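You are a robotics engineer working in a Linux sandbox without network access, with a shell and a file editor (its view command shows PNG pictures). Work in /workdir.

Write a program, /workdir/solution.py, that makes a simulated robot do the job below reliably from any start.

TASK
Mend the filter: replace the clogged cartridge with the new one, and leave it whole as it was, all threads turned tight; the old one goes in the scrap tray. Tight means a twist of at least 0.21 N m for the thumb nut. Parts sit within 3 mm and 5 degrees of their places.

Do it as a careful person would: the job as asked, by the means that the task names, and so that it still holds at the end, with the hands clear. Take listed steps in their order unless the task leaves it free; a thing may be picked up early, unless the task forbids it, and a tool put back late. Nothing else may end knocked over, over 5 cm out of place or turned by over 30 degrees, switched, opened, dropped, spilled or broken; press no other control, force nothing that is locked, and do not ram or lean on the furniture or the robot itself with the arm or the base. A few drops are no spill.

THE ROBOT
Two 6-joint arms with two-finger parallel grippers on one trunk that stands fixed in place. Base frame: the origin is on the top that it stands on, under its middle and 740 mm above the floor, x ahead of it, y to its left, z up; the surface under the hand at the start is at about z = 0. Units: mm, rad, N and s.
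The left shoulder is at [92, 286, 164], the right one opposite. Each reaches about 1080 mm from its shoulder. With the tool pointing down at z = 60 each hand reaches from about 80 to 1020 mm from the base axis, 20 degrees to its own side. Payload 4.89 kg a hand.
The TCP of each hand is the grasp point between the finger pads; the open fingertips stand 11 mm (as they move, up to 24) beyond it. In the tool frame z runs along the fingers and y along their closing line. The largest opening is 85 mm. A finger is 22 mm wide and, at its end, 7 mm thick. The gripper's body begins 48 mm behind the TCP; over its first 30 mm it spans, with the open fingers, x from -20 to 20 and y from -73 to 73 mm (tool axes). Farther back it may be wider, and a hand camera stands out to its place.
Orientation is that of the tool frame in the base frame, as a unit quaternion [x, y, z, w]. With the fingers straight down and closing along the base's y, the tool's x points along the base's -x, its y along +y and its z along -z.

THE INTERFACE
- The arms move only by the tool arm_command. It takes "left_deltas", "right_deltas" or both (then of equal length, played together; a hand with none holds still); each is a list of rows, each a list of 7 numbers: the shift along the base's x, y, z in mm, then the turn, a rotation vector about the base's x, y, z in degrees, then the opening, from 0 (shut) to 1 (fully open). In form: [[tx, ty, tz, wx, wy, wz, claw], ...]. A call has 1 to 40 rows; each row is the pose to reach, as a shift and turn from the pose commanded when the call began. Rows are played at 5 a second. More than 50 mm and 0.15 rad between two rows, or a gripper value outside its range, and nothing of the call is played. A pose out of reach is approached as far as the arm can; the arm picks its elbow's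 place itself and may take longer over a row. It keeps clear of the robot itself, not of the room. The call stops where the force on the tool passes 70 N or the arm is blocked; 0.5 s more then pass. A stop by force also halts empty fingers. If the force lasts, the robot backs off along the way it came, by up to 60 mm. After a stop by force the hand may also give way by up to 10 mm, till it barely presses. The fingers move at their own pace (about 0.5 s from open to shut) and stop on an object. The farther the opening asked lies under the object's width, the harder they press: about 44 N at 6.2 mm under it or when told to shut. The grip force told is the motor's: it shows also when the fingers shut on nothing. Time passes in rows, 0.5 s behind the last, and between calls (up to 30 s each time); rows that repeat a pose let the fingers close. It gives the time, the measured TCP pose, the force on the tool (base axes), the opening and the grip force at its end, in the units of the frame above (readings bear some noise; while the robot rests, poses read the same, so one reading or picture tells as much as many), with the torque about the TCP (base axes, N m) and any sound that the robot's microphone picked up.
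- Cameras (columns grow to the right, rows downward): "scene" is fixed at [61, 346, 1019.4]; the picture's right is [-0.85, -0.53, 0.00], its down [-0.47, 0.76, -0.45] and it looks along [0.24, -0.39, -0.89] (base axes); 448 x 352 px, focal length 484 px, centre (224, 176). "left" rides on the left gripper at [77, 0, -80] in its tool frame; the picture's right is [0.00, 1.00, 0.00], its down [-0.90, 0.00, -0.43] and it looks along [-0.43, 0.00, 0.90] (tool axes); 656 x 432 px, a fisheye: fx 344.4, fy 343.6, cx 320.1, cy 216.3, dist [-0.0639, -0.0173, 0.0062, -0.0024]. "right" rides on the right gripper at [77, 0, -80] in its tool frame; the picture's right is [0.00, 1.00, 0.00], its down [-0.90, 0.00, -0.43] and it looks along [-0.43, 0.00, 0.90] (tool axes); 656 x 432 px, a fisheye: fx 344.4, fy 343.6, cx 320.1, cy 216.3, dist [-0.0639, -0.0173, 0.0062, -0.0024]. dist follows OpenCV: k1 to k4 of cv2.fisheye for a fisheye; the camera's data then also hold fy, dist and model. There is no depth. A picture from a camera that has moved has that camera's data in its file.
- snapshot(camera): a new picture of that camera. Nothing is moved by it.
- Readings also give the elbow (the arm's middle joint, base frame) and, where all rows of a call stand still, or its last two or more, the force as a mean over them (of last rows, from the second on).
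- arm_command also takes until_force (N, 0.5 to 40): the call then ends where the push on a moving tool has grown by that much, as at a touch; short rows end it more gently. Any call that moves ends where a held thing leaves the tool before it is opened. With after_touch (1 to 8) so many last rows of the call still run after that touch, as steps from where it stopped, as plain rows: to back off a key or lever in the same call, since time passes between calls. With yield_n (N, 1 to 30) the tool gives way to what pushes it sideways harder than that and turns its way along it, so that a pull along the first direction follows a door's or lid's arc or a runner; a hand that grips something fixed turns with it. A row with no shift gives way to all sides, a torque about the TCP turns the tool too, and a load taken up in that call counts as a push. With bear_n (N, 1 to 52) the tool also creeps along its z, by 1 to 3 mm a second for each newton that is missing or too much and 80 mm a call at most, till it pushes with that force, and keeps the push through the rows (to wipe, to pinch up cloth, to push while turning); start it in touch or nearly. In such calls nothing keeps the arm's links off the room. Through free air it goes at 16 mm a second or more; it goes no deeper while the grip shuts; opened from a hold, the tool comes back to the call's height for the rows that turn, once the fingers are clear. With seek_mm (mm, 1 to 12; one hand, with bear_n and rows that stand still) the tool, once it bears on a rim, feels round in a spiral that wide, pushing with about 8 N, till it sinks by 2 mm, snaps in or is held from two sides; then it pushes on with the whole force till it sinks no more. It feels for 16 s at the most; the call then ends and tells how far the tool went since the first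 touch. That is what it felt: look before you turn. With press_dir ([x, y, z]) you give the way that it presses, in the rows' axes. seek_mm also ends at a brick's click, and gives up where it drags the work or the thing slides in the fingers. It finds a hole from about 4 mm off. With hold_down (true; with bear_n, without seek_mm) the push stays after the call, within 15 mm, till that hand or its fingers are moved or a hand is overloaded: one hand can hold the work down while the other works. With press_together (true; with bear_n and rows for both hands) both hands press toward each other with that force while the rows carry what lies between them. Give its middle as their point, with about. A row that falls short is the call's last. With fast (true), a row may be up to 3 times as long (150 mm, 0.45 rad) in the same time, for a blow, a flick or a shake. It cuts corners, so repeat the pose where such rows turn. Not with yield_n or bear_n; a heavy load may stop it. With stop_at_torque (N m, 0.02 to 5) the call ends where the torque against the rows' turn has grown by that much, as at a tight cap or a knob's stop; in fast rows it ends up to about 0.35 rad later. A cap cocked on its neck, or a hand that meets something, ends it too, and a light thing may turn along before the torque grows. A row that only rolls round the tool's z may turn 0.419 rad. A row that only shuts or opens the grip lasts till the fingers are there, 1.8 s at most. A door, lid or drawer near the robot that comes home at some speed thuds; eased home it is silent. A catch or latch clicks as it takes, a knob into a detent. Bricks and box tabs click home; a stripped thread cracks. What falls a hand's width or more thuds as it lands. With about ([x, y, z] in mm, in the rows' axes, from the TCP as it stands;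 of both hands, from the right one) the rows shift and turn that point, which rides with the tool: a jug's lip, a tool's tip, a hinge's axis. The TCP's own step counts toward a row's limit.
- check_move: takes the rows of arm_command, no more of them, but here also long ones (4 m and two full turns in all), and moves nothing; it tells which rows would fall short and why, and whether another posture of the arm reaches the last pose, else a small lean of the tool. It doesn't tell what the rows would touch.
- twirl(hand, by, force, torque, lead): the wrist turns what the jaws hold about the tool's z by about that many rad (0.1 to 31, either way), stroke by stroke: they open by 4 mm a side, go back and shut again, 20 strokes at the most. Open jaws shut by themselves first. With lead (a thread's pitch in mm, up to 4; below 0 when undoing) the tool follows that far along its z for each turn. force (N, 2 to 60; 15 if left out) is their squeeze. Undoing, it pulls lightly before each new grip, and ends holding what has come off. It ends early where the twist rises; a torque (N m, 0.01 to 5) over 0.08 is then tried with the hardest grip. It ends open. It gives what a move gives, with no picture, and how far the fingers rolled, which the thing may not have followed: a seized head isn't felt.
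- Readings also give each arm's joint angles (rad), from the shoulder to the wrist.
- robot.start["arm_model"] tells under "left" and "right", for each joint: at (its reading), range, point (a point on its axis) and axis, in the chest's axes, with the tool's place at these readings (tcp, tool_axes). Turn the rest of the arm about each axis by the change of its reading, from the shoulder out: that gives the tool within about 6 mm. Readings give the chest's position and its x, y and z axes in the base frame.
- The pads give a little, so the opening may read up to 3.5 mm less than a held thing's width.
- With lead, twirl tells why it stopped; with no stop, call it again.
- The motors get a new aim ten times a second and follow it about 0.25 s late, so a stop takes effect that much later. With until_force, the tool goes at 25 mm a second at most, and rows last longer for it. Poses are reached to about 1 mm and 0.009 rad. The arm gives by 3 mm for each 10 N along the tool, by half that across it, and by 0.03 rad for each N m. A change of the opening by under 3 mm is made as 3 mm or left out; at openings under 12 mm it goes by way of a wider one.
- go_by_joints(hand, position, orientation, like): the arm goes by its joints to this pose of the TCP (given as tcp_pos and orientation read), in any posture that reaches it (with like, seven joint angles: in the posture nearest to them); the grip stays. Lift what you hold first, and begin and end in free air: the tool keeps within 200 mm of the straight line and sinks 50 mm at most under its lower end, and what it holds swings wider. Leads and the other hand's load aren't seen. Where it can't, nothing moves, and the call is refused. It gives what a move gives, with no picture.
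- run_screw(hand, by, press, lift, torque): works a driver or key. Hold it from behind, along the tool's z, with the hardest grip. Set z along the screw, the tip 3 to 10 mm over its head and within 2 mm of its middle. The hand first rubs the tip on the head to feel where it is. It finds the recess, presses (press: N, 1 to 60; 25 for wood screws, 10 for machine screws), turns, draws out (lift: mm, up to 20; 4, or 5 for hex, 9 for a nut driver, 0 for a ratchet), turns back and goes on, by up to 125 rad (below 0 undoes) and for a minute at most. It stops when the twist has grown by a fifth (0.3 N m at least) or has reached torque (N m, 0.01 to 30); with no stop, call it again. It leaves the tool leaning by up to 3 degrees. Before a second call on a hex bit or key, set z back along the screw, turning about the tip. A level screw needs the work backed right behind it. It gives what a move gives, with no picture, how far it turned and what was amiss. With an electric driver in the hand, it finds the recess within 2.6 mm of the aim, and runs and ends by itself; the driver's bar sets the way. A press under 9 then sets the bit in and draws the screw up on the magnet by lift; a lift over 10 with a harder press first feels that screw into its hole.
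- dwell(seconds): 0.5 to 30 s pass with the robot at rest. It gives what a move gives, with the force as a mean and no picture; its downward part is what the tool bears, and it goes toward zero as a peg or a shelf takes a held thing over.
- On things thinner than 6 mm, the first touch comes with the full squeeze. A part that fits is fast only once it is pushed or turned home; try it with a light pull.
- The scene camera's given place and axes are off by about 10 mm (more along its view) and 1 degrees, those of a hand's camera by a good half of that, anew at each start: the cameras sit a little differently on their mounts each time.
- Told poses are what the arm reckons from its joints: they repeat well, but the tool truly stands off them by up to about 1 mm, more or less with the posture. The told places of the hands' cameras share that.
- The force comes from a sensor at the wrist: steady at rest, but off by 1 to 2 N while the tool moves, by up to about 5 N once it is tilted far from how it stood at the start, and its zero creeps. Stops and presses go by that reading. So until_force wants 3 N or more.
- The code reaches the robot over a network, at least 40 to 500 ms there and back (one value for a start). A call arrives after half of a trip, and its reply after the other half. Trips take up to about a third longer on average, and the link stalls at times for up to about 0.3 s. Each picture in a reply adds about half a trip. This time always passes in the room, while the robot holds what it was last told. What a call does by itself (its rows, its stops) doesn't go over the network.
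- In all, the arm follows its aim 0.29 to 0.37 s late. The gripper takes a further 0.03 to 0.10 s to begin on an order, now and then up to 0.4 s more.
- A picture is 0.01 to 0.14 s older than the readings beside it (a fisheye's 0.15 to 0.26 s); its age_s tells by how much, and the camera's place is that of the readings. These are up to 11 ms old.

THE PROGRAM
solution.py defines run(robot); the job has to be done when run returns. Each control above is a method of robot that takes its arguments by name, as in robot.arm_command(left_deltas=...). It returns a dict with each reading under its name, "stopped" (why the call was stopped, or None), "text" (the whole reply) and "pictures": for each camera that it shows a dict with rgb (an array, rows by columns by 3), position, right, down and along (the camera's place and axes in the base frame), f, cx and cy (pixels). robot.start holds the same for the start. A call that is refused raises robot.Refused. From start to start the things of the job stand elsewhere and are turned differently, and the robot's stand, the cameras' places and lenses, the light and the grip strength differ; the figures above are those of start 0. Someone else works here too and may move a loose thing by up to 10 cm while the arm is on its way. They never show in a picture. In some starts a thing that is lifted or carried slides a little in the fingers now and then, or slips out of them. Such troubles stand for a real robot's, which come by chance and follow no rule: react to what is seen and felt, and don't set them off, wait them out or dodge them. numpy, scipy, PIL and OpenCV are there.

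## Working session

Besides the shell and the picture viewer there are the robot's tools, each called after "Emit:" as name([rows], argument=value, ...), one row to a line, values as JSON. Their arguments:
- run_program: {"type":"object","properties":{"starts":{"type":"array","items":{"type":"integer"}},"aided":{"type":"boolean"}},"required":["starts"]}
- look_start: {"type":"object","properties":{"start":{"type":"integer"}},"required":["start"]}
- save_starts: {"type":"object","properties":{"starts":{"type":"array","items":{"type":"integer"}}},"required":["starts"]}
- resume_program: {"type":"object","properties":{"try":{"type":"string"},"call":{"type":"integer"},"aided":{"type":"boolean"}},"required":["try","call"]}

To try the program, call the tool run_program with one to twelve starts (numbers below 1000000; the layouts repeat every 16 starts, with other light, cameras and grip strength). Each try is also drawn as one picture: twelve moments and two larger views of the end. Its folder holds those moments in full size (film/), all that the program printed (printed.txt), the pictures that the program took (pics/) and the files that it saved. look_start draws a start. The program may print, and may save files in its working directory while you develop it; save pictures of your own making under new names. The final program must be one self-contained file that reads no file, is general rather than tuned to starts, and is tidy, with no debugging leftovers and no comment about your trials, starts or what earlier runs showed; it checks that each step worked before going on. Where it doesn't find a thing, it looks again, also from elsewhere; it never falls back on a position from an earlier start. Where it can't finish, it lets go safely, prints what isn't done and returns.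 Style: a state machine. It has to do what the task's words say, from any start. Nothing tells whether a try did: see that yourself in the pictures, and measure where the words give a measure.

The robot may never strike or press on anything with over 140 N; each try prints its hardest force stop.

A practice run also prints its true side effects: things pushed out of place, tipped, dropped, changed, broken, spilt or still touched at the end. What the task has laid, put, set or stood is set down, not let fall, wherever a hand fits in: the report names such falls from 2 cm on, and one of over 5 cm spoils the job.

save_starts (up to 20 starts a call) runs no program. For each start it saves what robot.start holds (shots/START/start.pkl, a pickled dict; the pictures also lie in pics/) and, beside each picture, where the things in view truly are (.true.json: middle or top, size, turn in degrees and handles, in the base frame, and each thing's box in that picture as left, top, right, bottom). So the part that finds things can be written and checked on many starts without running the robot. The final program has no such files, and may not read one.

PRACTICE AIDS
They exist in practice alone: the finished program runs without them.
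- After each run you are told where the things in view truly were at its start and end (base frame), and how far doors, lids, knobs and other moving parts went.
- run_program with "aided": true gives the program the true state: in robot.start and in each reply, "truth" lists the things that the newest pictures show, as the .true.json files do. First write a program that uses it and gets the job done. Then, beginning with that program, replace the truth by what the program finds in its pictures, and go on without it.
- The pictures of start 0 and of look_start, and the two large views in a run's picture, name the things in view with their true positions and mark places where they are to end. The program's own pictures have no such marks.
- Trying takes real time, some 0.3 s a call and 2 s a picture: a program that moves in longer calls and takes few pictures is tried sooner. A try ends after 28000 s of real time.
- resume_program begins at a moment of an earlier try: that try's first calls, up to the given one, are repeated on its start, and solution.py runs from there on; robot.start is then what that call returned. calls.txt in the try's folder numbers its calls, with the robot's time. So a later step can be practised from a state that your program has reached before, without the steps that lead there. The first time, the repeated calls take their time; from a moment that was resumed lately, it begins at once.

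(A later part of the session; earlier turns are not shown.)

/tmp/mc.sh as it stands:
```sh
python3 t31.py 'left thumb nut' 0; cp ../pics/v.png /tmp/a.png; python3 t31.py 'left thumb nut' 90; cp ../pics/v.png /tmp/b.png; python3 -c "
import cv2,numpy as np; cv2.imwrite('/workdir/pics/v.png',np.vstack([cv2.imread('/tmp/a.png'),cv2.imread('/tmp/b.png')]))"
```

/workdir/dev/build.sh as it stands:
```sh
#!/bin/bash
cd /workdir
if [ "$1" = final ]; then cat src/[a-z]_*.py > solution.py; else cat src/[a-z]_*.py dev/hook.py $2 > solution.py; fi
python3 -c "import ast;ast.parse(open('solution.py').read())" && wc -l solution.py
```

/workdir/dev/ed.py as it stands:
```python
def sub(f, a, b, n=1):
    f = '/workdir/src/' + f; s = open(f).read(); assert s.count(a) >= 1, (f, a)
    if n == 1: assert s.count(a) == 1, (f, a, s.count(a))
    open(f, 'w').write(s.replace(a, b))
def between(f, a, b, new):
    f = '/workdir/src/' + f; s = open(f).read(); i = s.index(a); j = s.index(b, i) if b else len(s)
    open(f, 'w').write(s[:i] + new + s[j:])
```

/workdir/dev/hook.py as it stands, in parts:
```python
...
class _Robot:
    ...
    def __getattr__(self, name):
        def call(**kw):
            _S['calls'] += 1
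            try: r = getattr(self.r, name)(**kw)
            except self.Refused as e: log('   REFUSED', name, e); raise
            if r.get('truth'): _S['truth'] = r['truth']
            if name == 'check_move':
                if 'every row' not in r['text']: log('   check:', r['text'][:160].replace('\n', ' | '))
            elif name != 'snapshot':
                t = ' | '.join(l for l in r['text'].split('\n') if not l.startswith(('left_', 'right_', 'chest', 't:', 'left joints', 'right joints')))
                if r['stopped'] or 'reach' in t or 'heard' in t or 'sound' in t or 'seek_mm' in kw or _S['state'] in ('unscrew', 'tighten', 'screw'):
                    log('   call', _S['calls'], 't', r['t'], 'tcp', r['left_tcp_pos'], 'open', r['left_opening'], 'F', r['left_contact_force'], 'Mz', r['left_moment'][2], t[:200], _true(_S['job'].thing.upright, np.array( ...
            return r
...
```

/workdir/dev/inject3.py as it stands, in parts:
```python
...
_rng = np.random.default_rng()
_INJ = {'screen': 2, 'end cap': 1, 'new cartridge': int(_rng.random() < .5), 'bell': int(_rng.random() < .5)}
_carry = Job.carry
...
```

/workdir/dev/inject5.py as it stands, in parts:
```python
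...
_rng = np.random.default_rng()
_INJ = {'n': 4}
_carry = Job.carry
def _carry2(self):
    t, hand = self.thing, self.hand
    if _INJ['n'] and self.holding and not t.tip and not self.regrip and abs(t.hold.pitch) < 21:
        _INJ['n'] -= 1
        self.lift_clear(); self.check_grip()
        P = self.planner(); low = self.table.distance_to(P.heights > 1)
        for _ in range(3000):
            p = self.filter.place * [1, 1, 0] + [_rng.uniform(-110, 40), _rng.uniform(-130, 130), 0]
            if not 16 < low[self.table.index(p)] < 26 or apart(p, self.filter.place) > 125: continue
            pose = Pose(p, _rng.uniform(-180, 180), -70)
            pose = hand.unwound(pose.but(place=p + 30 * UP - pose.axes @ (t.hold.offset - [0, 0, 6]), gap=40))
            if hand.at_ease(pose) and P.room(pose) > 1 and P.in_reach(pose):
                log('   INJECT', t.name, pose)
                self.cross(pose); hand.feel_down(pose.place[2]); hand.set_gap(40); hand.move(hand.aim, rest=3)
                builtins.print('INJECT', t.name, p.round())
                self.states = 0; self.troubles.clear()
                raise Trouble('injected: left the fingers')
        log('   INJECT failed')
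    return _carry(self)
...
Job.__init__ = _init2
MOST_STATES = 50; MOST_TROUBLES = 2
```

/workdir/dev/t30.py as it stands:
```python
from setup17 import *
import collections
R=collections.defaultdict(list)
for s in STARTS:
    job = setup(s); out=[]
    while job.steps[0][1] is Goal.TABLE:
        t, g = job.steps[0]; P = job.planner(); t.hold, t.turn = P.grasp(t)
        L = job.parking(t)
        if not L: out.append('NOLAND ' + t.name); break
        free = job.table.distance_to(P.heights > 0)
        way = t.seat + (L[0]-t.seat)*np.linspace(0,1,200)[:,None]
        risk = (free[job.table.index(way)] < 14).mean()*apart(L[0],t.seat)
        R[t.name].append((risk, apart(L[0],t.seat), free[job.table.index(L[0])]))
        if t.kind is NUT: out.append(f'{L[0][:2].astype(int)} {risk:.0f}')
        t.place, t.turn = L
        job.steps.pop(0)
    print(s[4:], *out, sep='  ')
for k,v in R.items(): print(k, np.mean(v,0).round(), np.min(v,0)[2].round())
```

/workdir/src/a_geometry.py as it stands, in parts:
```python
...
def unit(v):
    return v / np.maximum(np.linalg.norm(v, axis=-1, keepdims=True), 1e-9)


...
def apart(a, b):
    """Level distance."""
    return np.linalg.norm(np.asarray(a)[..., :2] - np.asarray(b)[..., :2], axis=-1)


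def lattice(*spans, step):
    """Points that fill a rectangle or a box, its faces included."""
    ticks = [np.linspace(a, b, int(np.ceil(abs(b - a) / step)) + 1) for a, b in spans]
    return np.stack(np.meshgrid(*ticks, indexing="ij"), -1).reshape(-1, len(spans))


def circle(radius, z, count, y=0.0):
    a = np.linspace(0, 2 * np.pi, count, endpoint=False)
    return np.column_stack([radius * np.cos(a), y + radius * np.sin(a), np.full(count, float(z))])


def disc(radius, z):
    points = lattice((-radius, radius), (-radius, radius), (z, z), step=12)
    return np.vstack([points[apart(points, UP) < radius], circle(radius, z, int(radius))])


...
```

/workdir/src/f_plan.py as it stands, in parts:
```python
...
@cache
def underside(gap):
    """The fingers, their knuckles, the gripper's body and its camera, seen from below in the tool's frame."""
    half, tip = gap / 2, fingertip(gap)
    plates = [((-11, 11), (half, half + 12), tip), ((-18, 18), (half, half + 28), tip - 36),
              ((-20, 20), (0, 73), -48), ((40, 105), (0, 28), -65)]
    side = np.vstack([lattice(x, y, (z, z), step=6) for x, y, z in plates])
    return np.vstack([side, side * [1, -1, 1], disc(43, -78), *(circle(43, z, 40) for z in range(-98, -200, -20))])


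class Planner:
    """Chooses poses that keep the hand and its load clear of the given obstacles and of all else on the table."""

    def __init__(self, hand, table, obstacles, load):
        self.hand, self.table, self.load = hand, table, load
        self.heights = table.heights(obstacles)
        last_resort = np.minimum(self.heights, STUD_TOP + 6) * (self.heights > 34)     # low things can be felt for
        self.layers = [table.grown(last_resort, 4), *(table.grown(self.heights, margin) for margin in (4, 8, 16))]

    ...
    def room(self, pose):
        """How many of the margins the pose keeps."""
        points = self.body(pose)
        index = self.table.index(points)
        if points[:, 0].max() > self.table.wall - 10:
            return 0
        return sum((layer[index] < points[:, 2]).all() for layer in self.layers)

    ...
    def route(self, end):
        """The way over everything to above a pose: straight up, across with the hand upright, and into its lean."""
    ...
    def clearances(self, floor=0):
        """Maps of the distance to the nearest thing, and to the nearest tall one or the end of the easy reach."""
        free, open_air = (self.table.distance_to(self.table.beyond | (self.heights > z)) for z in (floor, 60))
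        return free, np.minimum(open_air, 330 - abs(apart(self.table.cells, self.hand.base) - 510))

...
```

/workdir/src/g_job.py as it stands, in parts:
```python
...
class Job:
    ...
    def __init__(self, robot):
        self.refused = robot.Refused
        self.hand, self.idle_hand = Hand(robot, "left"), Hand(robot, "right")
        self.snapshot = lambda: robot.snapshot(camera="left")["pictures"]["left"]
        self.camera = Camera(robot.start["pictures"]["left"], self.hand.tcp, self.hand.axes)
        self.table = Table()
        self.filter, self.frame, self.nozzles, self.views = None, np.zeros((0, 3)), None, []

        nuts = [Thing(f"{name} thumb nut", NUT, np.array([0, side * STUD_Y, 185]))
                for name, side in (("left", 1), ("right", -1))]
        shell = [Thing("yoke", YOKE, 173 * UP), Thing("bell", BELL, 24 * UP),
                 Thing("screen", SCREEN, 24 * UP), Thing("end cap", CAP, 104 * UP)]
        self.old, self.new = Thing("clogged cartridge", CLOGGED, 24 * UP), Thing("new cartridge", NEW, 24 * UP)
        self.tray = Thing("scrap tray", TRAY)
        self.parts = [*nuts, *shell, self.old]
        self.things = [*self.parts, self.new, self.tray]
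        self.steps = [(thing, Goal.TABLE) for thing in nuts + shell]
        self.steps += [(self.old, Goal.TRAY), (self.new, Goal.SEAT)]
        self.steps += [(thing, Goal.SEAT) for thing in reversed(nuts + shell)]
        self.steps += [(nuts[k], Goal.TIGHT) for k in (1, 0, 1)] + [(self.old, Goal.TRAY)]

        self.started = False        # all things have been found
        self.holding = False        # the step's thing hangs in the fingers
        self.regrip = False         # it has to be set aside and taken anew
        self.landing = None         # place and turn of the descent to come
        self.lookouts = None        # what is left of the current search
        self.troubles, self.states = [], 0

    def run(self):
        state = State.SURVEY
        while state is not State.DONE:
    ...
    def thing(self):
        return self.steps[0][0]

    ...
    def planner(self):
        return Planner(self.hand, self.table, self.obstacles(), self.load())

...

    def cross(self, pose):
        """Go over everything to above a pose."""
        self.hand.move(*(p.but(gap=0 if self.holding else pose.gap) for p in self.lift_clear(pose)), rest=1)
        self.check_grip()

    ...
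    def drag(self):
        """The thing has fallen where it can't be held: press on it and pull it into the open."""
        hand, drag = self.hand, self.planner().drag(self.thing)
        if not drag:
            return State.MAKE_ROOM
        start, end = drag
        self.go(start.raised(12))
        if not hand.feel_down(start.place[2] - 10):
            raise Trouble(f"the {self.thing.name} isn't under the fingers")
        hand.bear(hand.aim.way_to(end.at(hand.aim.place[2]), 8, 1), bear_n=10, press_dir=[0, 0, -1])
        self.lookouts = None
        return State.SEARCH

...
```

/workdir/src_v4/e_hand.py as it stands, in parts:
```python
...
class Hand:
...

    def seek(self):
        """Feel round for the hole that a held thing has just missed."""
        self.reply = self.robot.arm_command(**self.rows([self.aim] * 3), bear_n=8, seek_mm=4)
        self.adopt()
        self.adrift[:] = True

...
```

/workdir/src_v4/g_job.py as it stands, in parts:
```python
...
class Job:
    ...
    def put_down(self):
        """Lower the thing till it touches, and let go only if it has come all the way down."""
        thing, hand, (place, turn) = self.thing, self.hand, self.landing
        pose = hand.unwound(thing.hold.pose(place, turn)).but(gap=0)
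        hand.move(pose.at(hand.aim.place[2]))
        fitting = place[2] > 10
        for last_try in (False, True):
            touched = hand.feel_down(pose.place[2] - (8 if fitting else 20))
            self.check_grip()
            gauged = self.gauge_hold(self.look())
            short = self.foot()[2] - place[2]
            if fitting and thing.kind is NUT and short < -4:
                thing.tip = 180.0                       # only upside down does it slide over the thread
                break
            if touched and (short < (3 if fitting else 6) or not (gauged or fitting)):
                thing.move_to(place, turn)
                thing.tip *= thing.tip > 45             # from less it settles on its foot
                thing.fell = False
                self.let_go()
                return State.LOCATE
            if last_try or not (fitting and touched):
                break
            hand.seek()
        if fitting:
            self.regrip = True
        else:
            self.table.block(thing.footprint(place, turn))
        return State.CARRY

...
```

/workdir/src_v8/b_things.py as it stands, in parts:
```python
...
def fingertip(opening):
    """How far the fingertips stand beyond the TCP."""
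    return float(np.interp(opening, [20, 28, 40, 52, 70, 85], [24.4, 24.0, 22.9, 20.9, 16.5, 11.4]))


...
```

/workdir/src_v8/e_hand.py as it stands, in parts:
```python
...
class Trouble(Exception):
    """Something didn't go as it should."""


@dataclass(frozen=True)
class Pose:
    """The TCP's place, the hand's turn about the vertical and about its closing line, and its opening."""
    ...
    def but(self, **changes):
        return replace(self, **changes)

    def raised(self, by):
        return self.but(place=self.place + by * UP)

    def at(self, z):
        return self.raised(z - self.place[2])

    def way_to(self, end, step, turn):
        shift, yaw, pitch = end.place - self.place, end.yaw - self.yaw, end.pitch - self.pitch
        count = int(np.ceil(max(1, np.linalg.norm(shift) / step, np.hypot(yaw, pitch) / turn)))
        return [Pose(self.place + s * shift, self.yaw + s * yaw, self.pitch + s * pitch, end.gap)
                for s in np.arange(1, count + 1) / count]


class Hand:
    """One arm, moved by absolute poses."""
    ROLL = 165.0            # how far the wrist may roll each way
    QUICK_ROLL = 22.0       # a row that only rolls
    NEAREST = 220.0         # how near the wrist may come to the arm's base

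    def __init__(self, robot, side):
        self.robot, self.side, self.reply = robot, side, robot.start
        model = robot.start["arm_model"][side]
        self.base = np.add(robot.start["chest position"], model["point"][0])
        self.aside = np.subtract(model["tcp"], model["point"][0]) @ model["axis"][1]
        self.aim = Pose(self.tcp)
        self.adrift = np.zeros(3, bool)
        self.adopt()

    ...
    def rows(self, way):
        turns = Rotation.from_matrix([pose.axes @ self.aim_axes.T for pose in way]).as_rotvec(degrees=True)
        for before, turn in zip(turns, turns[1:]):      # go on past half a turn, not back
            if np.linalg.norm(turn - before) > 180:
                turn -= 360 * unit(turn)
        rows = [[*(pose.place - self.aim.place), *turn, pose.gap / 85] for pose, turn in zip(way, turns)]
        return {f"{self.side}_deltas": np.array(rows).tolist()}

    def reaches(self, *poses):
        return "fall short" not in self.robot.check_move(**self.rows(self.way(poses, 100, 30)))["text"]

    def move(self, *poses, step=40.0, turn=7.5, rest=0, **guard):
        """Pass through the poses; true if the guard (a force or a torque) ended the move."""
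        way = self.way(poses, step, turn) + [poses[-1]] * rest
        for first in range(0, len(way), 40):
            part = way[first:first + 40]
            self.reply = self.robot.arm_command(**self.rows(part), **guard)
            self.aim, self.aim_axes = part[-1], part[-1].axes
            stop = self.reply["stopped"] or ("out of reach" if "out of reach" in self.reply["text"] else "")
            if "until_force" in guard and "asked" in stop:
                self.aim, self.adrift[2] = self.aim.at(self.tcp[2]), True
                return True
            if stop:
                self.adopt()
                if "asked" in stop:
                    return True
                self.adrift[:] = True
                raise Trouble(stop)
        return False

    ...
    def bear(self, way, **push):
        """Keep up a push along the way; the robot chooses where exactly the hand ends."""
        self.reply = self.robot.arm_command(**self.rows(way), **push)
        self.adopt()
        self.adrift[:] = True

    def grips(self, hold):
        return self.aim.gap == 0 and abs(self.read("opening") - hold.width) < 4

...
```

View /workdir/pics/v.png

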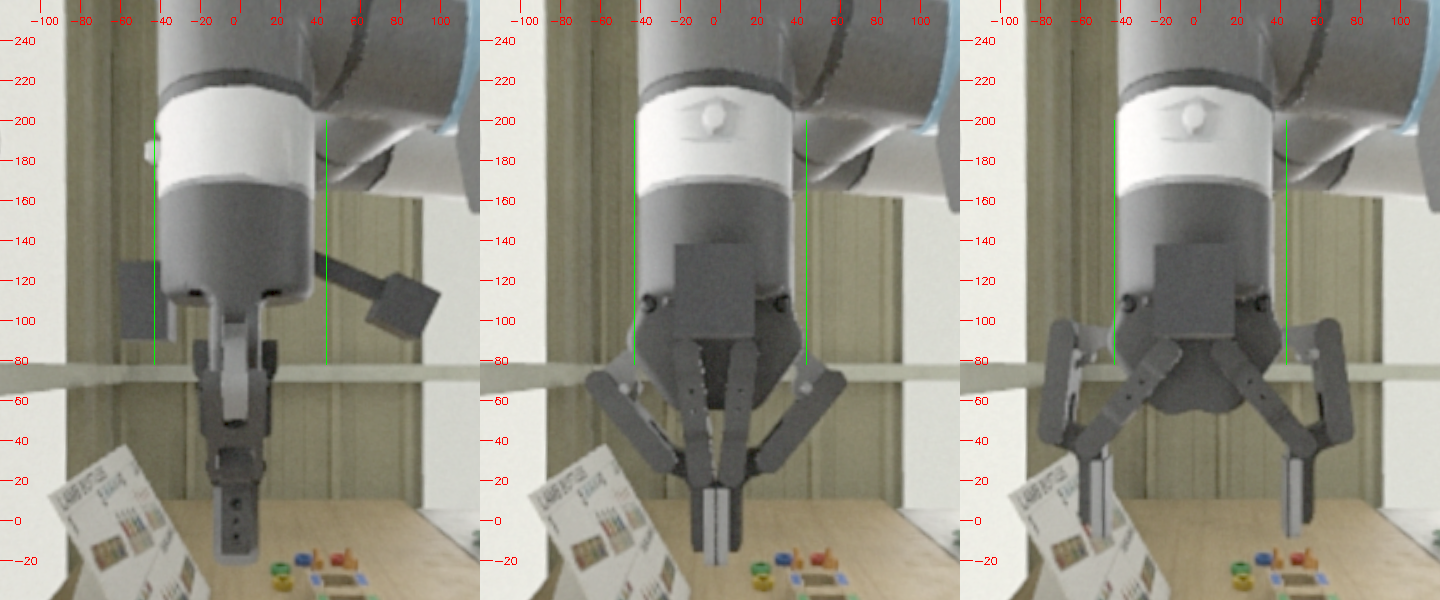

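```bash
cd /workdir/dev; cat > /tmp/e.py <<'E'
from ed import *
between('f_plan.py', "def underside(gap):", "class Planner", '''def underside(gap):
    """The fingers, their knuckles, the gripper's body, its camera and the box opposite, in the tool's frame."""
    half, tip = gap / 2, fingertip(gap)
    plates = [((-11, 11), (half, half + 12), tip), ((-18, 18), (half, half + 28), tip - 36), ((-20, 20), (0, 73), -48),
              ((40, 105), (0, 28), -78), ((-59, -30), (0, 19), -83), ((-59, -30), (0, 19), -124)]
    side = np.vstack([lattice(x, y, (z, z), step=6) for x, y, z in plates])
    return np.vstack([side, side * [1, -1, 1], disc(42, -100), *(circle(42, z, 40) for z in range(-120, -201, -20))])


''')
sub('g_job.py', """        hand.bear(hand.aim.way_to(end.at(hand.aim.place[2]), 8, 1), bear_n=10, press_dir=[0, 0, -1])
""", """        pressed = hand.aim.raised(-3.5)         # the arm gives, and makes about 10 N of that
        hand.move(pressed, end.at(pressed.place[2]), step=8, rest=1)
""")
E
PYTHONPATH=. python3 /tmp/e.py; grep -n "bear(" ../src/*.py; bash /tmp/mc.sh; python3 t21.py; python3 t17.py | tail -c 600; python3 t30.py | tail -8
```

```text
../src/e_hand.py:132:    def bear(self, way, **push):
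../src/g_job.py:484:            hand.bear([hand.aim] * 3, bear_n=8, seek_mm=4)      # feel round for the hole
[('by bad', 30), ('by drag', 8), ('by grasp', 96), ('maxtime', 0), ('on bad', 20), ('on drag', 2), ('on grasp', 4)]
[('by bad', 34), ('by drag', 60), ('by grasp', 35), ('maxtime', 1), ('on bad', 26), ('on drag', 5)]
Counter({'grasp': 176, 'drag': 23, 0: 16, 'off': 9, 1: 5, 'maxtime': 4, 'bad': 2, 2: 2})
start1 12 [384. 312.]; start2 12 [388. 340.]; start3 12 [396. 320.]; start4 12 [368. 296.]; start5 12 [ 392. -204.]; start6 12 [192. -64.]; start6 12 [192. -60.]; start7 12 [408. 320.]; start8 12 [364. 276.]; start9 11 [164. -72.]; start10 12 [392. 328.]; start11 12 [376. 320.]; start12 11 [364. 276.]; start13 12 [404. 332.]; start14 12 [232. -64.]; start15 10 [ 368. -172.]; Counter({'ok': 188, 'room': 2, 'bad': 2})
start14  [392 404] 34  [152  52] 69
start15  [372 312] 36  [176  32] 70
left thumb nut [ 60. 173. 109.] 84.0
right thumb nut [ 62. 162.  82.] 60.0
yoke [ 94. 244.  99.] 58.0
bell [119. 291.  90.] 63.0
screen [105. 238. 113.] 90.0
end cap [108. 236.  78.] 68.0
```

```bash
cd /workdir/dev; cat > /tmp/e.py <<'E'
from ed import *
sub('e_hand.py', '''    def bear(self, way, **push):
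        """Keep up a push along the way; the robot chooses where exactly the hand ends."""
        self.reply = self.robot.arm_command(**self.rows(way), **push)
''', '''    def seek(self):
        """Feel round for the hole under the held thing; the robot chooses where exactly the hand ends."""
        self.reply = self.robot.arm_command(**self.rows([self.aim] * 3), bear_n=8, seek_mm=4)
''')
sub('g_job.py', "            hand.bear([hand.aim] * 3, bear_n=8, seek_mm=4)      # feel round for the hole\n", "            hand.seek()\n")
E
PYTHONPATH=. python3 /tmp/e.py; sed -i "s/_S\['state'\] in ('unscrew', 'tighten', 'screw')/_S['state'] in ('unscrew', 'tighten', 'screw', 'drag')/" hook.py; cd ..; dev/build.sh dev dev/inject5.py
```

```text
1627 solution.py
```

Emit:
run_program(starts=[145,149,153,156], aided=true)

```text
start 145: the program ran to its end; ended at 909 s after 368 calls; force stops 0; side effects: none; picture: runs/040_start145/film.png
truly, at the start (base frame, mm): new cartridge middle [266.0, -130.0, 40.0], turned -146.0 degrees; blue filter bell middle [310.0, 95.0, 98.0], turned -90.0 degrees; yellow yoke middle [310.0, 95.0, 179.0], turned -90.0 degrees; thumb nut middle [310.0, 157.0, 191.0], turned -90.0 degrees; thumb nut middle [310.0, 33.0, 191.0], turned -90.0 degrees; scrap tray top [394.0, -230.0, 4.0], turned -83.0 degrees; scrap tray middle [394.0, -230.0, 15.0], turned -83.0 degrees; filter leaflet middle [634.0, 76.0, 133.0], turned -89.0 degrees; green bottle middle [335.0, -370.0, 64.0], turned -87.0 degrees
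truly, at the end (base frame, mm): new cartridge middle [266.0, -130.0, 40.0], turned -146.0 degrees; blue filter bell middle [310.0, 95.0, 98.0], turned -90.0 degrees; yellow yoke middle [310.0, 95.0, 179.0], turned -90.0 degrees; thumb nut middle [310.0, 157.0, 191.0], turned 176.0 degrees; thumb nut middle [310.0, 33.0, 191.0], turned -90.0 degrees; scrap tray top [394.0, -230.0, 4.0], turned -83.0 degrees; red bottle middle [330.0, -460.0, 64.0], turned -84.0 degrees; green bottle middle [335.0, -370.0, 64.0], turned -87.0 degrees; blue bottle middle [235.0, -460.0, 64.0], turned -94.0 degrees; yellow bottle middle [240.0, -370.0, 64.0], turned -99.0 degrees; bottle leaflet middle [579.0, -705.0, 133.0], turned -90.0 degrees; filter leaflet middle [634.0, 76.0, 133.0], turned -89.0 degrees
INJECT left thumb nut [329. 195.   0.]
   right left thumb nut 90 -> 0
INJECT left thumb nut [348. 199.   0.]
.. left thumb nut drag -> SEARCH
INJECT left thumb nut [344. 196.   0.]
.. left thumb nut drag -> SEARCH
INJECT left thumb nut [240. 192.   0.]
   right left thumb nut 90 -> 15
.. left thumb nut put_down -> CARRY
.. left thumb nut grip -> LOCATE
.. left thumb nut put_down -> CARRY
   right left thumb nut 180.0 -> 90
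   right left thumb nut 90 -> 0
The filter is mended.

start 149: the program ran to its end; ended at 178 s after 58 calls; force stops 0; side effects: none; picture: runs/040_start149/film.png
truly, at the start (base frame, mm): new cartridge middle [187.0, 52.0, 40.0], turned -84.0 degrees; blue filter bell middle [310.0, 95.0, 98.0], turned -90.0 degrees; yellow yoke middle [310.0, 95.0, 179.0], turned -90.0 degrees; thumb nut middle [310.0, 157.0, 191.0], turned -90.0 degrees; thumb nut middle [310.0, 33.0, 191.0], turned -90.0 degrees; scrap tray top [286.0, -71.0, 4.0], turned -95.0 degrees; filter leaflet middle [538.0, 201.0, 133.0], turned -104.0 degrees; scrap tray middle [286.0, -71.0, 15.0], turned -95.0 degrees; green bottle middle [335.0, -370.0, 64.0], turned -87.0 degrees
truly, at the end (base frame, mm): new cartridge middle [187.0, 52.0, 40.0], turned -84.0 degrees; blue filter bell middle [310.0, 95.0, 98.0], turned -90.0 degrees; yellow yoke middle [310.0, 95.0, 179.0], turned -90.0 degrees; thumb nut middle [242.0, 185.0, 14.0], turned -20.0 degrees; thumb nut middle [310.0, 33.0, 191.0], turned -90.0 degrees; scrap tray top [286.0, -71.0, 4.0], turned -95.0 degrees; filter leaflet middle [538.0, 201.0, 133.0], turned -104.0 degrees; scrap tray middle [286.0, -71.0, 15.0], turned -95.0 degrees; red bottle middle [330.0, -460.0, 64.0], turned -84.0 degrees; green bottle middle [335.0, -370.0, 64.0], turned -87.0 degrees; blue bottle middle [235.0, -460.0, 64.0], turned -94.0 degrees; yellow bottle middle [240.0, -370.0, 64.0], turned -99.0 degrees; bottle leaflet middle [579.0, -705.0, 133.0], turned -90.0 degrees
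INJECT left thumb nut [241. 180.   0.]
T left thumb nut TABLE recover out of reach [247. 197. 113.]
T left thumb nut TABLE recover out of reach [247. 197. 113.]
While drawing back: out of reach.
Stopped: out of reach.

start 153: the program ran to its end; ended at 682 s after 280 calls; force stops 0; side effects: none; picture: runs/040_start153/film.png
truly, at the start (base frame, mm): new cartridge middle [296.0, -117.0, 40.0], turned -44.0 degrees; blue filter bell middle [310.0, 95.0, 98.0], turned -90.0 degrees; yellow yoke middle [310.0, 95.0, 179.0], turned -90.0 degrees; thumb nut middle [310.0, 157.0, 191.0], turned -90.0 degrees; thumb nut middle [310.0, 33.0, 191.0], turned -90.0 degrees; scrap tray top [440.0, -222.0, 4.0], turned -92.0 degrees; filter leaflet middle [548.0, 156.0, 133.0], turned -93.0 degrees; scrap tray middle [440.0, -222.0, 15.0], turned -92.0 degrees; green bottle middle [335.0, -370.0, 64.0], turned -87.0 degrees
truly, at the end (base frame, mm): new cartridge middle [296.0, -117.0, 40.0], turned -44.0 degrees; blue filter bell middle [310.0, 95.0, 98.0], turned -90.0 degrees; yellow yoke middle [310.0, 95.0, 179.0], turned -90.0 degrees; thumb nut middle [310.0, 157.0, 191.0], turned 105.0 degrees; thumb nut middle [310.0, 33.0, 191.0], turned -90.0 degrees; scrap tray top [440.0, -222.0, 4.0], turned -92.0 degrees; red bottle middle [330.0, -460.0, 64.0], turned -84.0 degrees; green bottle middle [335.0, -370.0, 64.0], turned -87.0 degrees; filter leaflet middle [548.0, 156.0, 133.0], turned -93.0 degrees; blue bottle middle [235.0, -460.0, 64.0], turned -94.0 degrees; yellow bottle middle [240.0, -370.0, 64.0], turned -99.0 degrees; bottle leaflet middle [579.0, -705.0, 133.0], turned -90.0 degrees
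INJECT left thumb nut [258. 201.   0.]
   right left thumb nut 90 -> 0
INJECT left thumb nut [313. 195.   0.]
   right left thumb nut 90 -> 0
INJECT left thumb nut [234. 165.   0.]
   right left thumb nut 90 -> 0
INJECT left thumb nut [323. 200.   0.]
The filter is mended.

start 156: the program ran to its end; ended at 964 s after 395 calls; force stops 0; side effects: none; picture: runs/040_start156/film.png
truly, at the start (base frame, mm): new cartridge middle [122.0, 5.0, 40.0], turned -131.0 degrees; blue filter bell middle [310.0, 95.0, 98.0], turned -90.0 degrees; yellow yoke middle [310.0, 95.0, 179.0], turned -90.0 degrees; thumb nut middle [310.0, 157.0, 191.0], turned -90.0 degrees; thumb nut middle [310.0, 33.0, 191.0], turned -90.0 degrees; scrap tray top [330.0, -140.0, 4.0], turned -165.0 degrees; filter leaflet middle [548.0, -34.0, 133.0], turned -83.0 degrees
truly, at the end (base frame, mm): new cartridge middle [122.0, 5.0, 40.0], turned -131.0 degrees; blue filter bell middle [310.0, 95.0, 98.0], turned -90.0 degrees; yellow yoke middle [310.0, 95.0, 179.0], turned -90.0 degrees; thumb nut middle [310.0, 157.0, 191.0], turned -168.0 degrees; thumb nut middle [310.0, 33.0, 191.0], turned -90.0 degrees; scrap tray top [330.0, -140.0, 4.0], turned -165.0 degrees; red bottle middle [330.0, -460.0, 64.0], turned -84.0 degrees; green bottle middle [335.0, -370.0, 64.0], turned -87.0 degrees; blue bottle middle [235.0, -460.0, 64.0], turned -94.0 degrees; filter leaflet middle [548.0, -34.0, 133.0], turned -83.0 degrees; yellow bottle middle [240.0, -370.0, 64.0], turned -99.0 degrees; bottle leaflet middle [579.0, -705.0, 133.0], turned -90.0 degrees
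INJECT left thumb nut [332. 199.   0.]
.. left thumb nut grip -> LOCATE
INJECT left thumb nut [329. 194.   0.]
.. left thumb nut drag -> SEARCH
INJECT left thumb nut [236. 181.   0.]
T left thumb nut SEAT drag out of reach [229. 186.  60.]
.. left thumb nut drag -> SEARCH
.. left thumb nut drag -> SEARCH
   right left thumb nut 90 -> 15
INJECT left thumb nut [293. 201.   0.]
   right left thumb nut 90 -> 0
.. left thumb nut put_down -> CARRY
   right left thumb nut 180.0 -> 90
   right left thumb nut 90 -> 0
The filter is mended.
```

```bash
cd /workdir; tail -22 runs/040_start149/log.txt | cut -c1-420; echo; grep -B3 -A6 "TROUBLE out of" runs/040_start156/log.txt | cut -c1-420
```

```text
   call 40 t 127.9 tcp [310.5, 157.0, 214.9] open 37.1 F [0.0, -0.2, -0.1] Mz 0.01  TRUE [310.0, 157.0] z189.0 tilt 0 yaw 123.0
   call 41 t 129.7 tcp [310.6, 157.4, 215.0] open 27.2 F [-0.2, 0.0, -0.3] Mz 0.0  TRUE [310.0, 157.0] z189.0 tilt 0 yaw 123.0
   call 42 t 134.2 tcp [310.5, 156.9, 215.7] open 27.2 F [1.0, -0.5, -7.4] Mz -0.01  TRUE [310.0, 157.0] z190.0 tilt 0 yaw 94.0
   call 43 t 139.7 tcp [310.6, 156.7, 216.1] open 37.1 F [0.0, 0.0, -0.9] Mz 0.01  TRUE [310.0, 157.0] z190.0 tilt 0 yaw 94.0
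   call 44 t 141.4 tcp [310.5, 157.2, 216.7] open 27.2 F [0.2, 2.3, 0.2] Mz 0.01  TRUE [310.0, 157.0] z190.0 tilt 0 yaw 94.0
   call 45 t 146.0 tcp [310.4, 156.9, 219.3] open 27.2 F [-0.2, -0.3, -0.8] Mz 0.0  TRUE [310.0, 157.0] z193.0 tilt 0 yaw 64.0
   call 46 t 148.0 tcp [310.2, 157.0, 239.4] open 27.2 F [0.1, -0.6, -1.2] Mz 0.01  TRUE [310.0, 157.0] z213.0 tilt 0 yaw 64.0
   INJECT left thumb nut Pose(place=array([247.7, 196.8,  36.7]), yaw=np.float64(69.93332214447574), pitch=-70, gap=40)
   call 48 t 149.9 tcp [310.0, 157.1, 242.7] open 27.2 F [-0.1, -0.1, -1.2] Mz 0.02  TRUE [310.0, 157.0] z216.0 tilt 0 yaw 64.0
   call 49 t 155.3 tcp [247.9, 196.9, 243.4] open 27.2 F [-0.3, -2.7, -3.7] Mz -0.06  TRUE [242.0, 179.0] z218.0 tilt 70 yaw -15.0
   call 50 t 164.8 tcp [247.8, 196.9, 36.8] open 27.2 F [-0.4, -2.8, -3.1] Mz -0.05  TRUE [241.0, 179.0] z12.0 tilt 70 yaw -15.0
   call 51 t 166.7 tcp [247.7, 196.9, 36.8] open 40.0 F [-0.5, -2.8, -2.2] Mz -0.03  TRUE [242.0, 185.0] z-2.0 tilt 90 yaw -20.0
   call 52 t 168.4 tcp [247.7, 196.9, 36.8] open 40.0 F [-0.2, -2.8, -2.5] Mz -0.08  TRUE [242.0, 185.0] z-2.0 tilt 90 yaw -20.0
RECOVER left thumb nut/TABLE t=168.4 call=52 aim=[247.7 196.8  36.7] yaw=70 pitch=-70 place=[310.3 157.2 185. ] tip=0.0 turn=45
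   call 54 t 172.3 tcp [247.1, 196.7, 113.0] open 46.4 F [-0.3, -2.5, -3.0] Mz -0.07 left hand out of reach, approached as far as the arm can: row 5 (row 5: the arm would meet the robot's body; short by 3.0 mm and 0.0 rad) TRUE [242.0, 185.0] z-2.0 tilt 90 yaw -20.0
   TROUBLE out of reach
RECOVER left thumb nut/TABLE t=172.3 call=54 aim=[247.1 196.7 113. ] yaw=70 pitch=-70 place=[310.3 157.2 185. ] tip=0.0 turn=45
   call 56 t 175.1 tcp [247.3, 196.8, 112.9] open 46.4 F [-0.5, -2.6, -2.9] Mz -0.04 left hand out of reach, approached as far as the arm can: row 1 (row 1: the arm would meet the robot's body; short by 10.0 mm and 0.0 rad) TRUE [242.0, 185.0] z-2.0 tilt 90 yaw -20.0
   TROUBLE out of reach
GIVE_UP left thumb nut/TABLE t=175.1 call=56 aim=[247.3 196.8 112.9] yaw=70 pitch=-70 place=[310.3 157.2 185. ] tip=0.0 turn=45
   call 58 t 177.9 tcp [247.3, 196.8, 112.9] open 46.4 F [-0.4, -2.4, -2.9] Mz -0.05 left hand out of reach, approached as far as the arm can: row 1 (row 1: the arm would meet the robot's body; short by 10.0 mm and 0.0 rad) TRUE [242.0, 185.0] z-2.0 tilt 90 yaw -20.0
END t 177.9 calls 58 cpu 27

   call 148 t 380.5 tcp [228.8, 186.2, 240.6] open 0.0 F [-0.6, -0.3, 0.3] Mz 0.01  TRUE [310.0, 33.0] z184.0 tilt 0 yaw -90.0
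   call 149 t 388.7 tcp [228.7, 186.3, 65.9] open 0.0 F [-0.9, -1.0, 0.7] Mz 0.02  TRUE [237.0, 186.0] z-4.0 tilt 90 yaw -24.0
   call 150 t 390.0 tcp [229.0, 186.2, 60.0] open 0.0 F [-0.8, -0.9, 0.3] Mz 0.01 left hand out of reach, approached as far as the arm can: row 2 (row 2: the arm would meet the robot's body; short by 9.0 mm and 0.0 rad) TRUE [237.0, 186.0] z-4.0 tilt 90 yaw -24.0
   TROUBLE out of reach
RECOVER left thumb nut/SEAT t=390.0 call=150 aim=[229.  186.2  60. ] yaw=-83 pitch=15 place=[236.1 185.8   0. ] tip=90 turn=-113
SEARCH left thumb nut/SEAT t=393.2 call=151 aim=[228.6 186.2 240.5] yaw=-83 pitch=15 place=[236.1 185.8   0. ] tip=90 turn=-113
   spot#154 left thumb nut True [233.8 186.8   0. ] tip 90 turn -115 TRUE [237.0, 186.0] z-4.0 tilt 90 yaw -24.0
   spot#157 left thumb nut True [232.6 187.2   0. ] tip 90 turn -113 TRUE [237.0, 186.0] z-4.0 tilt 90 yaw -24.0
LOCATE left thumb nut/SEAT t=399.9 call=157 aim=[233.8 186.8 300. ] yaw=-27 pitch=0 place=[232.6 187.2   0. ] tip=90 turn=-113
DRAG left thumb nut/SEAT t=399.9 call=157 aim=[233.8 186.8 300. ] yaw=-27 pitch=0 place=[232.6 187.2   0. ] tip=90 turn=-113
```

```bash
cd /workdir/dev; cat > /tmp/e.py <<'E'
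from ed import *
sub('e_hand.py', '''    """Something didn't go as it should."""
''', '''    """Something didn't go as it should."""


OUT_OF_REACH = "out of reach"
''')
sub('e_hand.py', '''("out of reach" if "out of reach" in self.reply["text"] else "")''', '''(OUT_OF_REACH if OUT_OF_REACH in self.reply["text"] else "")''')
sub('g_job.py', '''    def cross(self, pose):
''', '''    def ease_off(self):
        """The arm is caught at an end of its reach: take back some of the hand's lean, and shift it off that end."""
        aim, base = self.hand.aim, self.hand.base
        shift = 8 * unit((aim.place - base) * [1, 1, 0]) * np.sign(Hand.EASIEST - apart(aim.place, base))
        eased = aim.but(place=aim.place + shift, pitch=0.8 * aim.pitch)
        if self.planner().room(eased):
            self.hand.move(eased)

    def cross(self, pose):
''')
sub('g_job.py', '''        self.lookouts = None
        if self.holding and self.hand.grips(self.thing.hold):
''', '''        self.lookouts = None
        if self.troubles[-2:] == [OUT_OF_REACH] * 2:
            self.ease_off()
        if self.holding and self.hand.grips(self.thing.hold):
''')
sub('e_hand.py', '''    NEAREST = 220.0         # how near the wrist may come to the arm's base
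''', '''    NEAREST = 220.0         # how near the wrist may come to the arm's base
    EASIEST = 510.0         # the middle of its easy reach
''')
sub('f_plan.py', "self.hand.base) - 510))", "self.hand.base) - Hand.EASIEST))")
E
PYTHONPATH=. python3 /tmp/e.py
sed -e "s/_INJ = {'n': 4}/_INJ = {'n': 1}/" -e "s/^            if hand.at_ease(pose) and P.room(pose) > 1 and P.in_reach(pose):/            pose = Pose(np.array([247.7, 196.8, 36.7]), 69.933, -70, 40)\n            if True:/" -e 's/MOST_TROUBLES = 2/MOST_TROUBLES = 6/' inject5.py > inject6.py; cd ..; dev/build.sh dev dev/inject6.py
```

```text
1642 solution.py
```

Emit:
run_program(starts=[149], aided=true)

```text
start 149: the program ran to its end; ended at 182 s after 65 calls; force stops 0; side effects: none; picture: runs/041_start149/film.png
truly, at the start (base frame, mm): new cartridge middle [187.0, 52.0, 40.0], turned -84.0 degrees; blue filter bell middle [310.0, 95.0, 98.0], turned -90.0 degrees; yellow yoke middle [310.0, 95.0, 179.0], turned -90.0 degrees; thumb nut middle [310.0, 157.0, 191.0], turned -90.0 degrees; thumb nut middle [310.0, 33.0, 191.0], turned -90.0 degrees; scrap tray top [286.0, -71.0, 4.0], turned -95.0 degrees; filter leaflet middle [538.0, 201.0, 133.0], turned -104.0 degrees; scrap tray middle [286.0, -71.0, 15.0], turned -95.0 degrees; green bottle middle [335.0, -370.0, 64.0], turned -87.0 degrees
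truly, at the end (base frame, mm): new cartridge middle [187.0, 52.0, 40.0], turned -84.0 degrees; blue filter bell middle [310.0, 95.0, 98.0], turned -90.0 degrees; yellow yoke middle [310.0, 95.0, 179.0], turned -90.0 degrees; thumb nut middle [243.0, 185.0, 14.0], turned -20.0 degrees; thumb nut middle [310.0, 33.0, 191.0], turned -90.0 degrees; scrap tray top [286.0, -71.0, 4.0], turned -95.0 degrees; filter leaflet middle [538.0, 201.0, 133.0], turned -104.0 degrees; scrap tray middle [286.0, -71.0, 15.0], turned -95.0 degrees; red bottle middle [330.0, -460.0, 64.0], turned -84.0 degrees; green bottle middle [335.0, -370.0, 64.0], turned -87.0 degrees; blue bottle middle [235.0, -460.0, 64.0], turned -94.0 degrees; yellow bottle middle [240.0, -370.0, 64.0], turned -99.0 degrees; bottle leaflet middle [579.0, -705.0, 133.0], turned -90.0 degrees
INJECT left thumb nut [233.  87.   0.]
T left thumb nut TABLE recover out of reach [247. 197. 112.]
T left thumb nut TABLE recover out of reach [247. 197. 113.]
T left thumb nut TABLE recover out of reach [247. 197. 114.]
T left thumb nut TABLE recover out of reach [247. 197. 115.]
T left thumb nut TABLE recover out of reach [247. 197. 116.]
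T left thumb nut TABLE recover out of reach [247. 197. 116.]
While drawing back: out of reach.
Stopped: out of reach.
```

```bash
cd /workdir; tail -22 runs/041_start149/log.txt | cut -c1-300; tail -8 runs/041_start149/calls.txt | cut -c1-300
```

```text
   call 51 t 161.3 tcp [247.5, 196.9, 36.9] open 40.3 F [-0.6, -2.2, -2.1] Mz 0.0  TRUE [243.0, 185.0] z-3.0 tilt 90 yaw -20.0
RECOVER left thumb nut/TABLE t=161.3 call=51 aim=[247.7 196.8  36.7] yaw=70 pitch=-70 place=[310.2 157.2 185. ] tip=0.0 turn=45
   call 53 t 165.2 tcp [246.9, 196.8, 111.8] open 46.4 F [-0.2, -2.5, -2.9] Mz -0.08 left hand out of reach, approached as far as the arm can: row 5 (row 5: the arm would meet the robot's body; short by 5.0 mm and 0.0 rad) TRUE [243.0, 185.0] z-3.0 tilt 90 yaw -20.0
   TROUBLE out of reach
RECOVER left thumb nut/TABLE t=165.2 call=53 aim=[246.9 196.8 111.8] yaw=70 pitch=-70 place=[310.2 157.2 185. ] tip=0.0 turn=45
   call 55 t 168.0 tcp [247.1, 196.8, 112.6] open 46.4 F [-0.2, -2.7, -2.7] Mz -0.1 left hand out of reach, approached as far as the arm can: row 1 (row 1: the arm would meet the robot's body; short by 7.0 mm and 0.0 rad) TRUE [243.0, 185.0] z-3.0 tilt 90 yaw -20.0
   TROUBLE out of reach
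RECOVER left thumb nut/TABLE t=168.0 call=55 aim=[247.1 196.8 112.6] yaw=70 pitch=-70 place=[310.2 157.2 185. ] tip=0.0 turn=45
   call 57 t 170.9 tcp [247.0, 196.6, 114.4] open 46.4 F [-0.5, -2.2, -2.9] Mz -0.04 left hand out of reach, approached as far as the arm can: row 1 (row 1: the arm would meet the robot's body; short by 9.0 mm and 0.0 rad) TRUE [243.0, 185.0] z-3.0 tilt 90 yaw -20.0
   TROUBLE out of reach
RECOVER left thumb nut/TABLE t=170.9 call=57 aim=[247.  196.6 114.4] yaw=70 pitch=-70 place=[310.2 157.2 185. ] tip=0.0 turn=45
   call 59 t 173.7 tcp [247.4, 196.7, 115.2] open 46.4 F [-0.4, -2.4, -3.1] Mz -0.06 left hand out of reach, approached as far as the arm can: row 1 (row 1: the arm would meet the robot's body; short by 9.0 mm and 0.0 rad) TRUE [243.0, 185.0] z-3.0 tilt 90 yaw -20.0
   TROUBLE out of reach
RECOVER left thumb nut/TABLE t=173.7 call=59 aim=[247.4 196.7 115.2] yaw=70 pitch=-70 place=[310.2 157.2 185. ] tip=0.0 turn=45
   call 61 t 176.6 tcp [247.1, 196.9, 116.2] open 46.4 F [-0.4, -2.6, -2.7] Mz -0.06 left hand out of reach, approached as far as the arm can: row 1 (row 1: the arm would meet the robot's body; short by 9.0 mm and 0.0 rad) TRUE [243.0, 185.0] z-3.0 tilt 90 yaw -20.0
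   TROUBLE out of reach
RECOVER left thumb nut/TABLE t=176.6 call=61 aim=[247.1 196.9 116.2] yaw=70 pitch=-70 place=[310.2 157.2 185. ] tip=0.0 turn=45
   call 63 t 179.4 tcp [247.1, 196.9, 116.2] open 46.4 F [-0.4, -2.5, -2.9] Mz -0.07 left hand out of reach, approached as far as the arm can: row 1 (row 1: the arm would meet the robot's body; short by 10.0 mm and 0.0 rad) TRUE [243.0, 185.0] z-3.0 tilt 90 yaw -20.0
   TROUBLE out of reach
GIVE_UP left thumb nut/TABLE t=179.4 call=63 aim=[247.1 196.9 116.2] yaw=70 pitch=-70 place=[310.2 157.2 185. ] tip=0.0 turn=45
   call 65 t 182.2 tcp [247.1, 196.9, 116.2] open 46.4 F [-0.6, -2.5, -2.7] Mz -0.04 left hand out of reach, approached as far as the arm can: row 1 (row 1: the arm would meet the robot's body; short by 10.0 mm and 0.0 rad) TRUE [243.0, 185.0] z-3.0 tilt 90 yaw -20.0
END t 182.2 calls 65 cpu 20
58 172.5 s arm_command
59 173.7 s arm_command
60 175.4 s arm_command
61 176.6 s arm_command
62 178.2 s arm_command
63 179.4 s arm_command
64 181.0 s arm_command
65 182.2 s arm_command
```

```bash
cd /workdir/dev; cat > /tmp/e.py <<'E'
from ed import *
between('g_job.py', "    def ease_off(self):", "    def cross(self, pose):", '''    def ease_off(self):
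        """The arm is caught at an end of its reach: shift the hand, and take back lean, so that it can rise again."""
        hand, planner = self.hand, self.planner()
        for share, shift in product((1, 0.8, 0.6), circle(15, 0, 8)):
            eased = hand.aim.but(place=hand.aim.place + shift, pitch=share * hand.aim.pitch)
            if planner.room(eased) and hand.reaches(*eased.way_to(planner.route(eased)[0], 10, 1)):
                hand.move(eased)
                return

''')
sub('e_hand.py', '''    EASIEST = 510.0         # the middle of its easy reach
''', '')
sub('f_plan.py', "self.hand.base) - Hand.EASIEST))", "self.hand.base) - 510))")
E
PYTHONPATH=. python3 /tmp/e.py; cd ..; dev/build.sh dev dev/inject6.py
```

```text
1642 solution.py
```

Emit:
run_program(starts=[149], aided=true)

```text
start 149: the program ran to its end; ended at 433 s after 162 calls; force stops 0; side effects: none; picture: runs/042_start149/film.png
truly, at the start (base frame, mm): new cartridge middle [187.0, 52.0, 40.0], turned -84.0 degrees; blue filter bell middle [310.0, 95.0, 98.0], turned -90.0 degrees; yellow yoke middle [310.0, 95.0, 179.0], turned -90.0 degrees; thumb nut middle [310.0, 157.0, 191.0], turned -90.0 degrees; thumb nut middle [310.0, 33.0, 191.0], turned -90.0 degrees; scrap tray top [286.0, -71.0, 4.0], turned -95.0 degrees; filter leaflet middle [538.0, 201.0, 133.0], turned -104.0 degrees; scrap tray middle [286.0, -71.0, 15.0], turned -95.0 degrees; green bottle middle [335.0, -370.0, 64.0], turned -87.0 degrees
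truly, at the end (base frame, mm): new cartridge middle [187.0, 52.0, 40.0], turned -84.0 degrees; blue filter bell middle [310.0, 95.0, 98.0], turned -90.0 degrees; yellow yoke middle [310.0, 95.0, 179.0], turned -90.0 degrees; thumb nut middle [310.0, 157.0, 191.0], turned 165.0 degrees; thumb nut middle [310.0, 33.0, 191.0], turned -90.0 degrees; scrap tray top [286.0, -71.0, 4.0], turned -95.0 degrees; red bottle middle [330.0, -460.0, 64.0], turned -84.0 degrees; green bottle middle [335.0, -370.0, 64.0], turned -87.0 degrees; filter leaflet middle [538.0, 201.0, 133.0], turned -104.0 degrees; blue bottle middle [235.0, -460.0, 64.0], turned -94.0 degrees; yellow bottle middle [240.0, -370.0, 64.0], turned -99.0 degrees; scrap tray middle [286.0, -71.0, 15.0], turned -95.0 degrees; bottle leaflet middle [579.0, -705.0, 133.0], turned -90.0 degrees
INJECT left thumb nut [231. 101.   0.]
T left thumb nut TABLE recover out of reach [247. 196. 112.]
T left thumb nut TABLE recover out of reach [248. 197. 112.]
   right left thumb nut 90 -> 0
The filter is mended.
```

```bash
cd /workdir; cp -r src src_v9; sed -i "s/'end cap': 1,/'end cap': 2,/" dev/inject3.py; sed -n '/^_right = /,/^Job.right/p' dev/inject4.py >> dev/inject3.py; dev/build.sh dev dev/inject3.py
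```

```text
1633 solution.py
```

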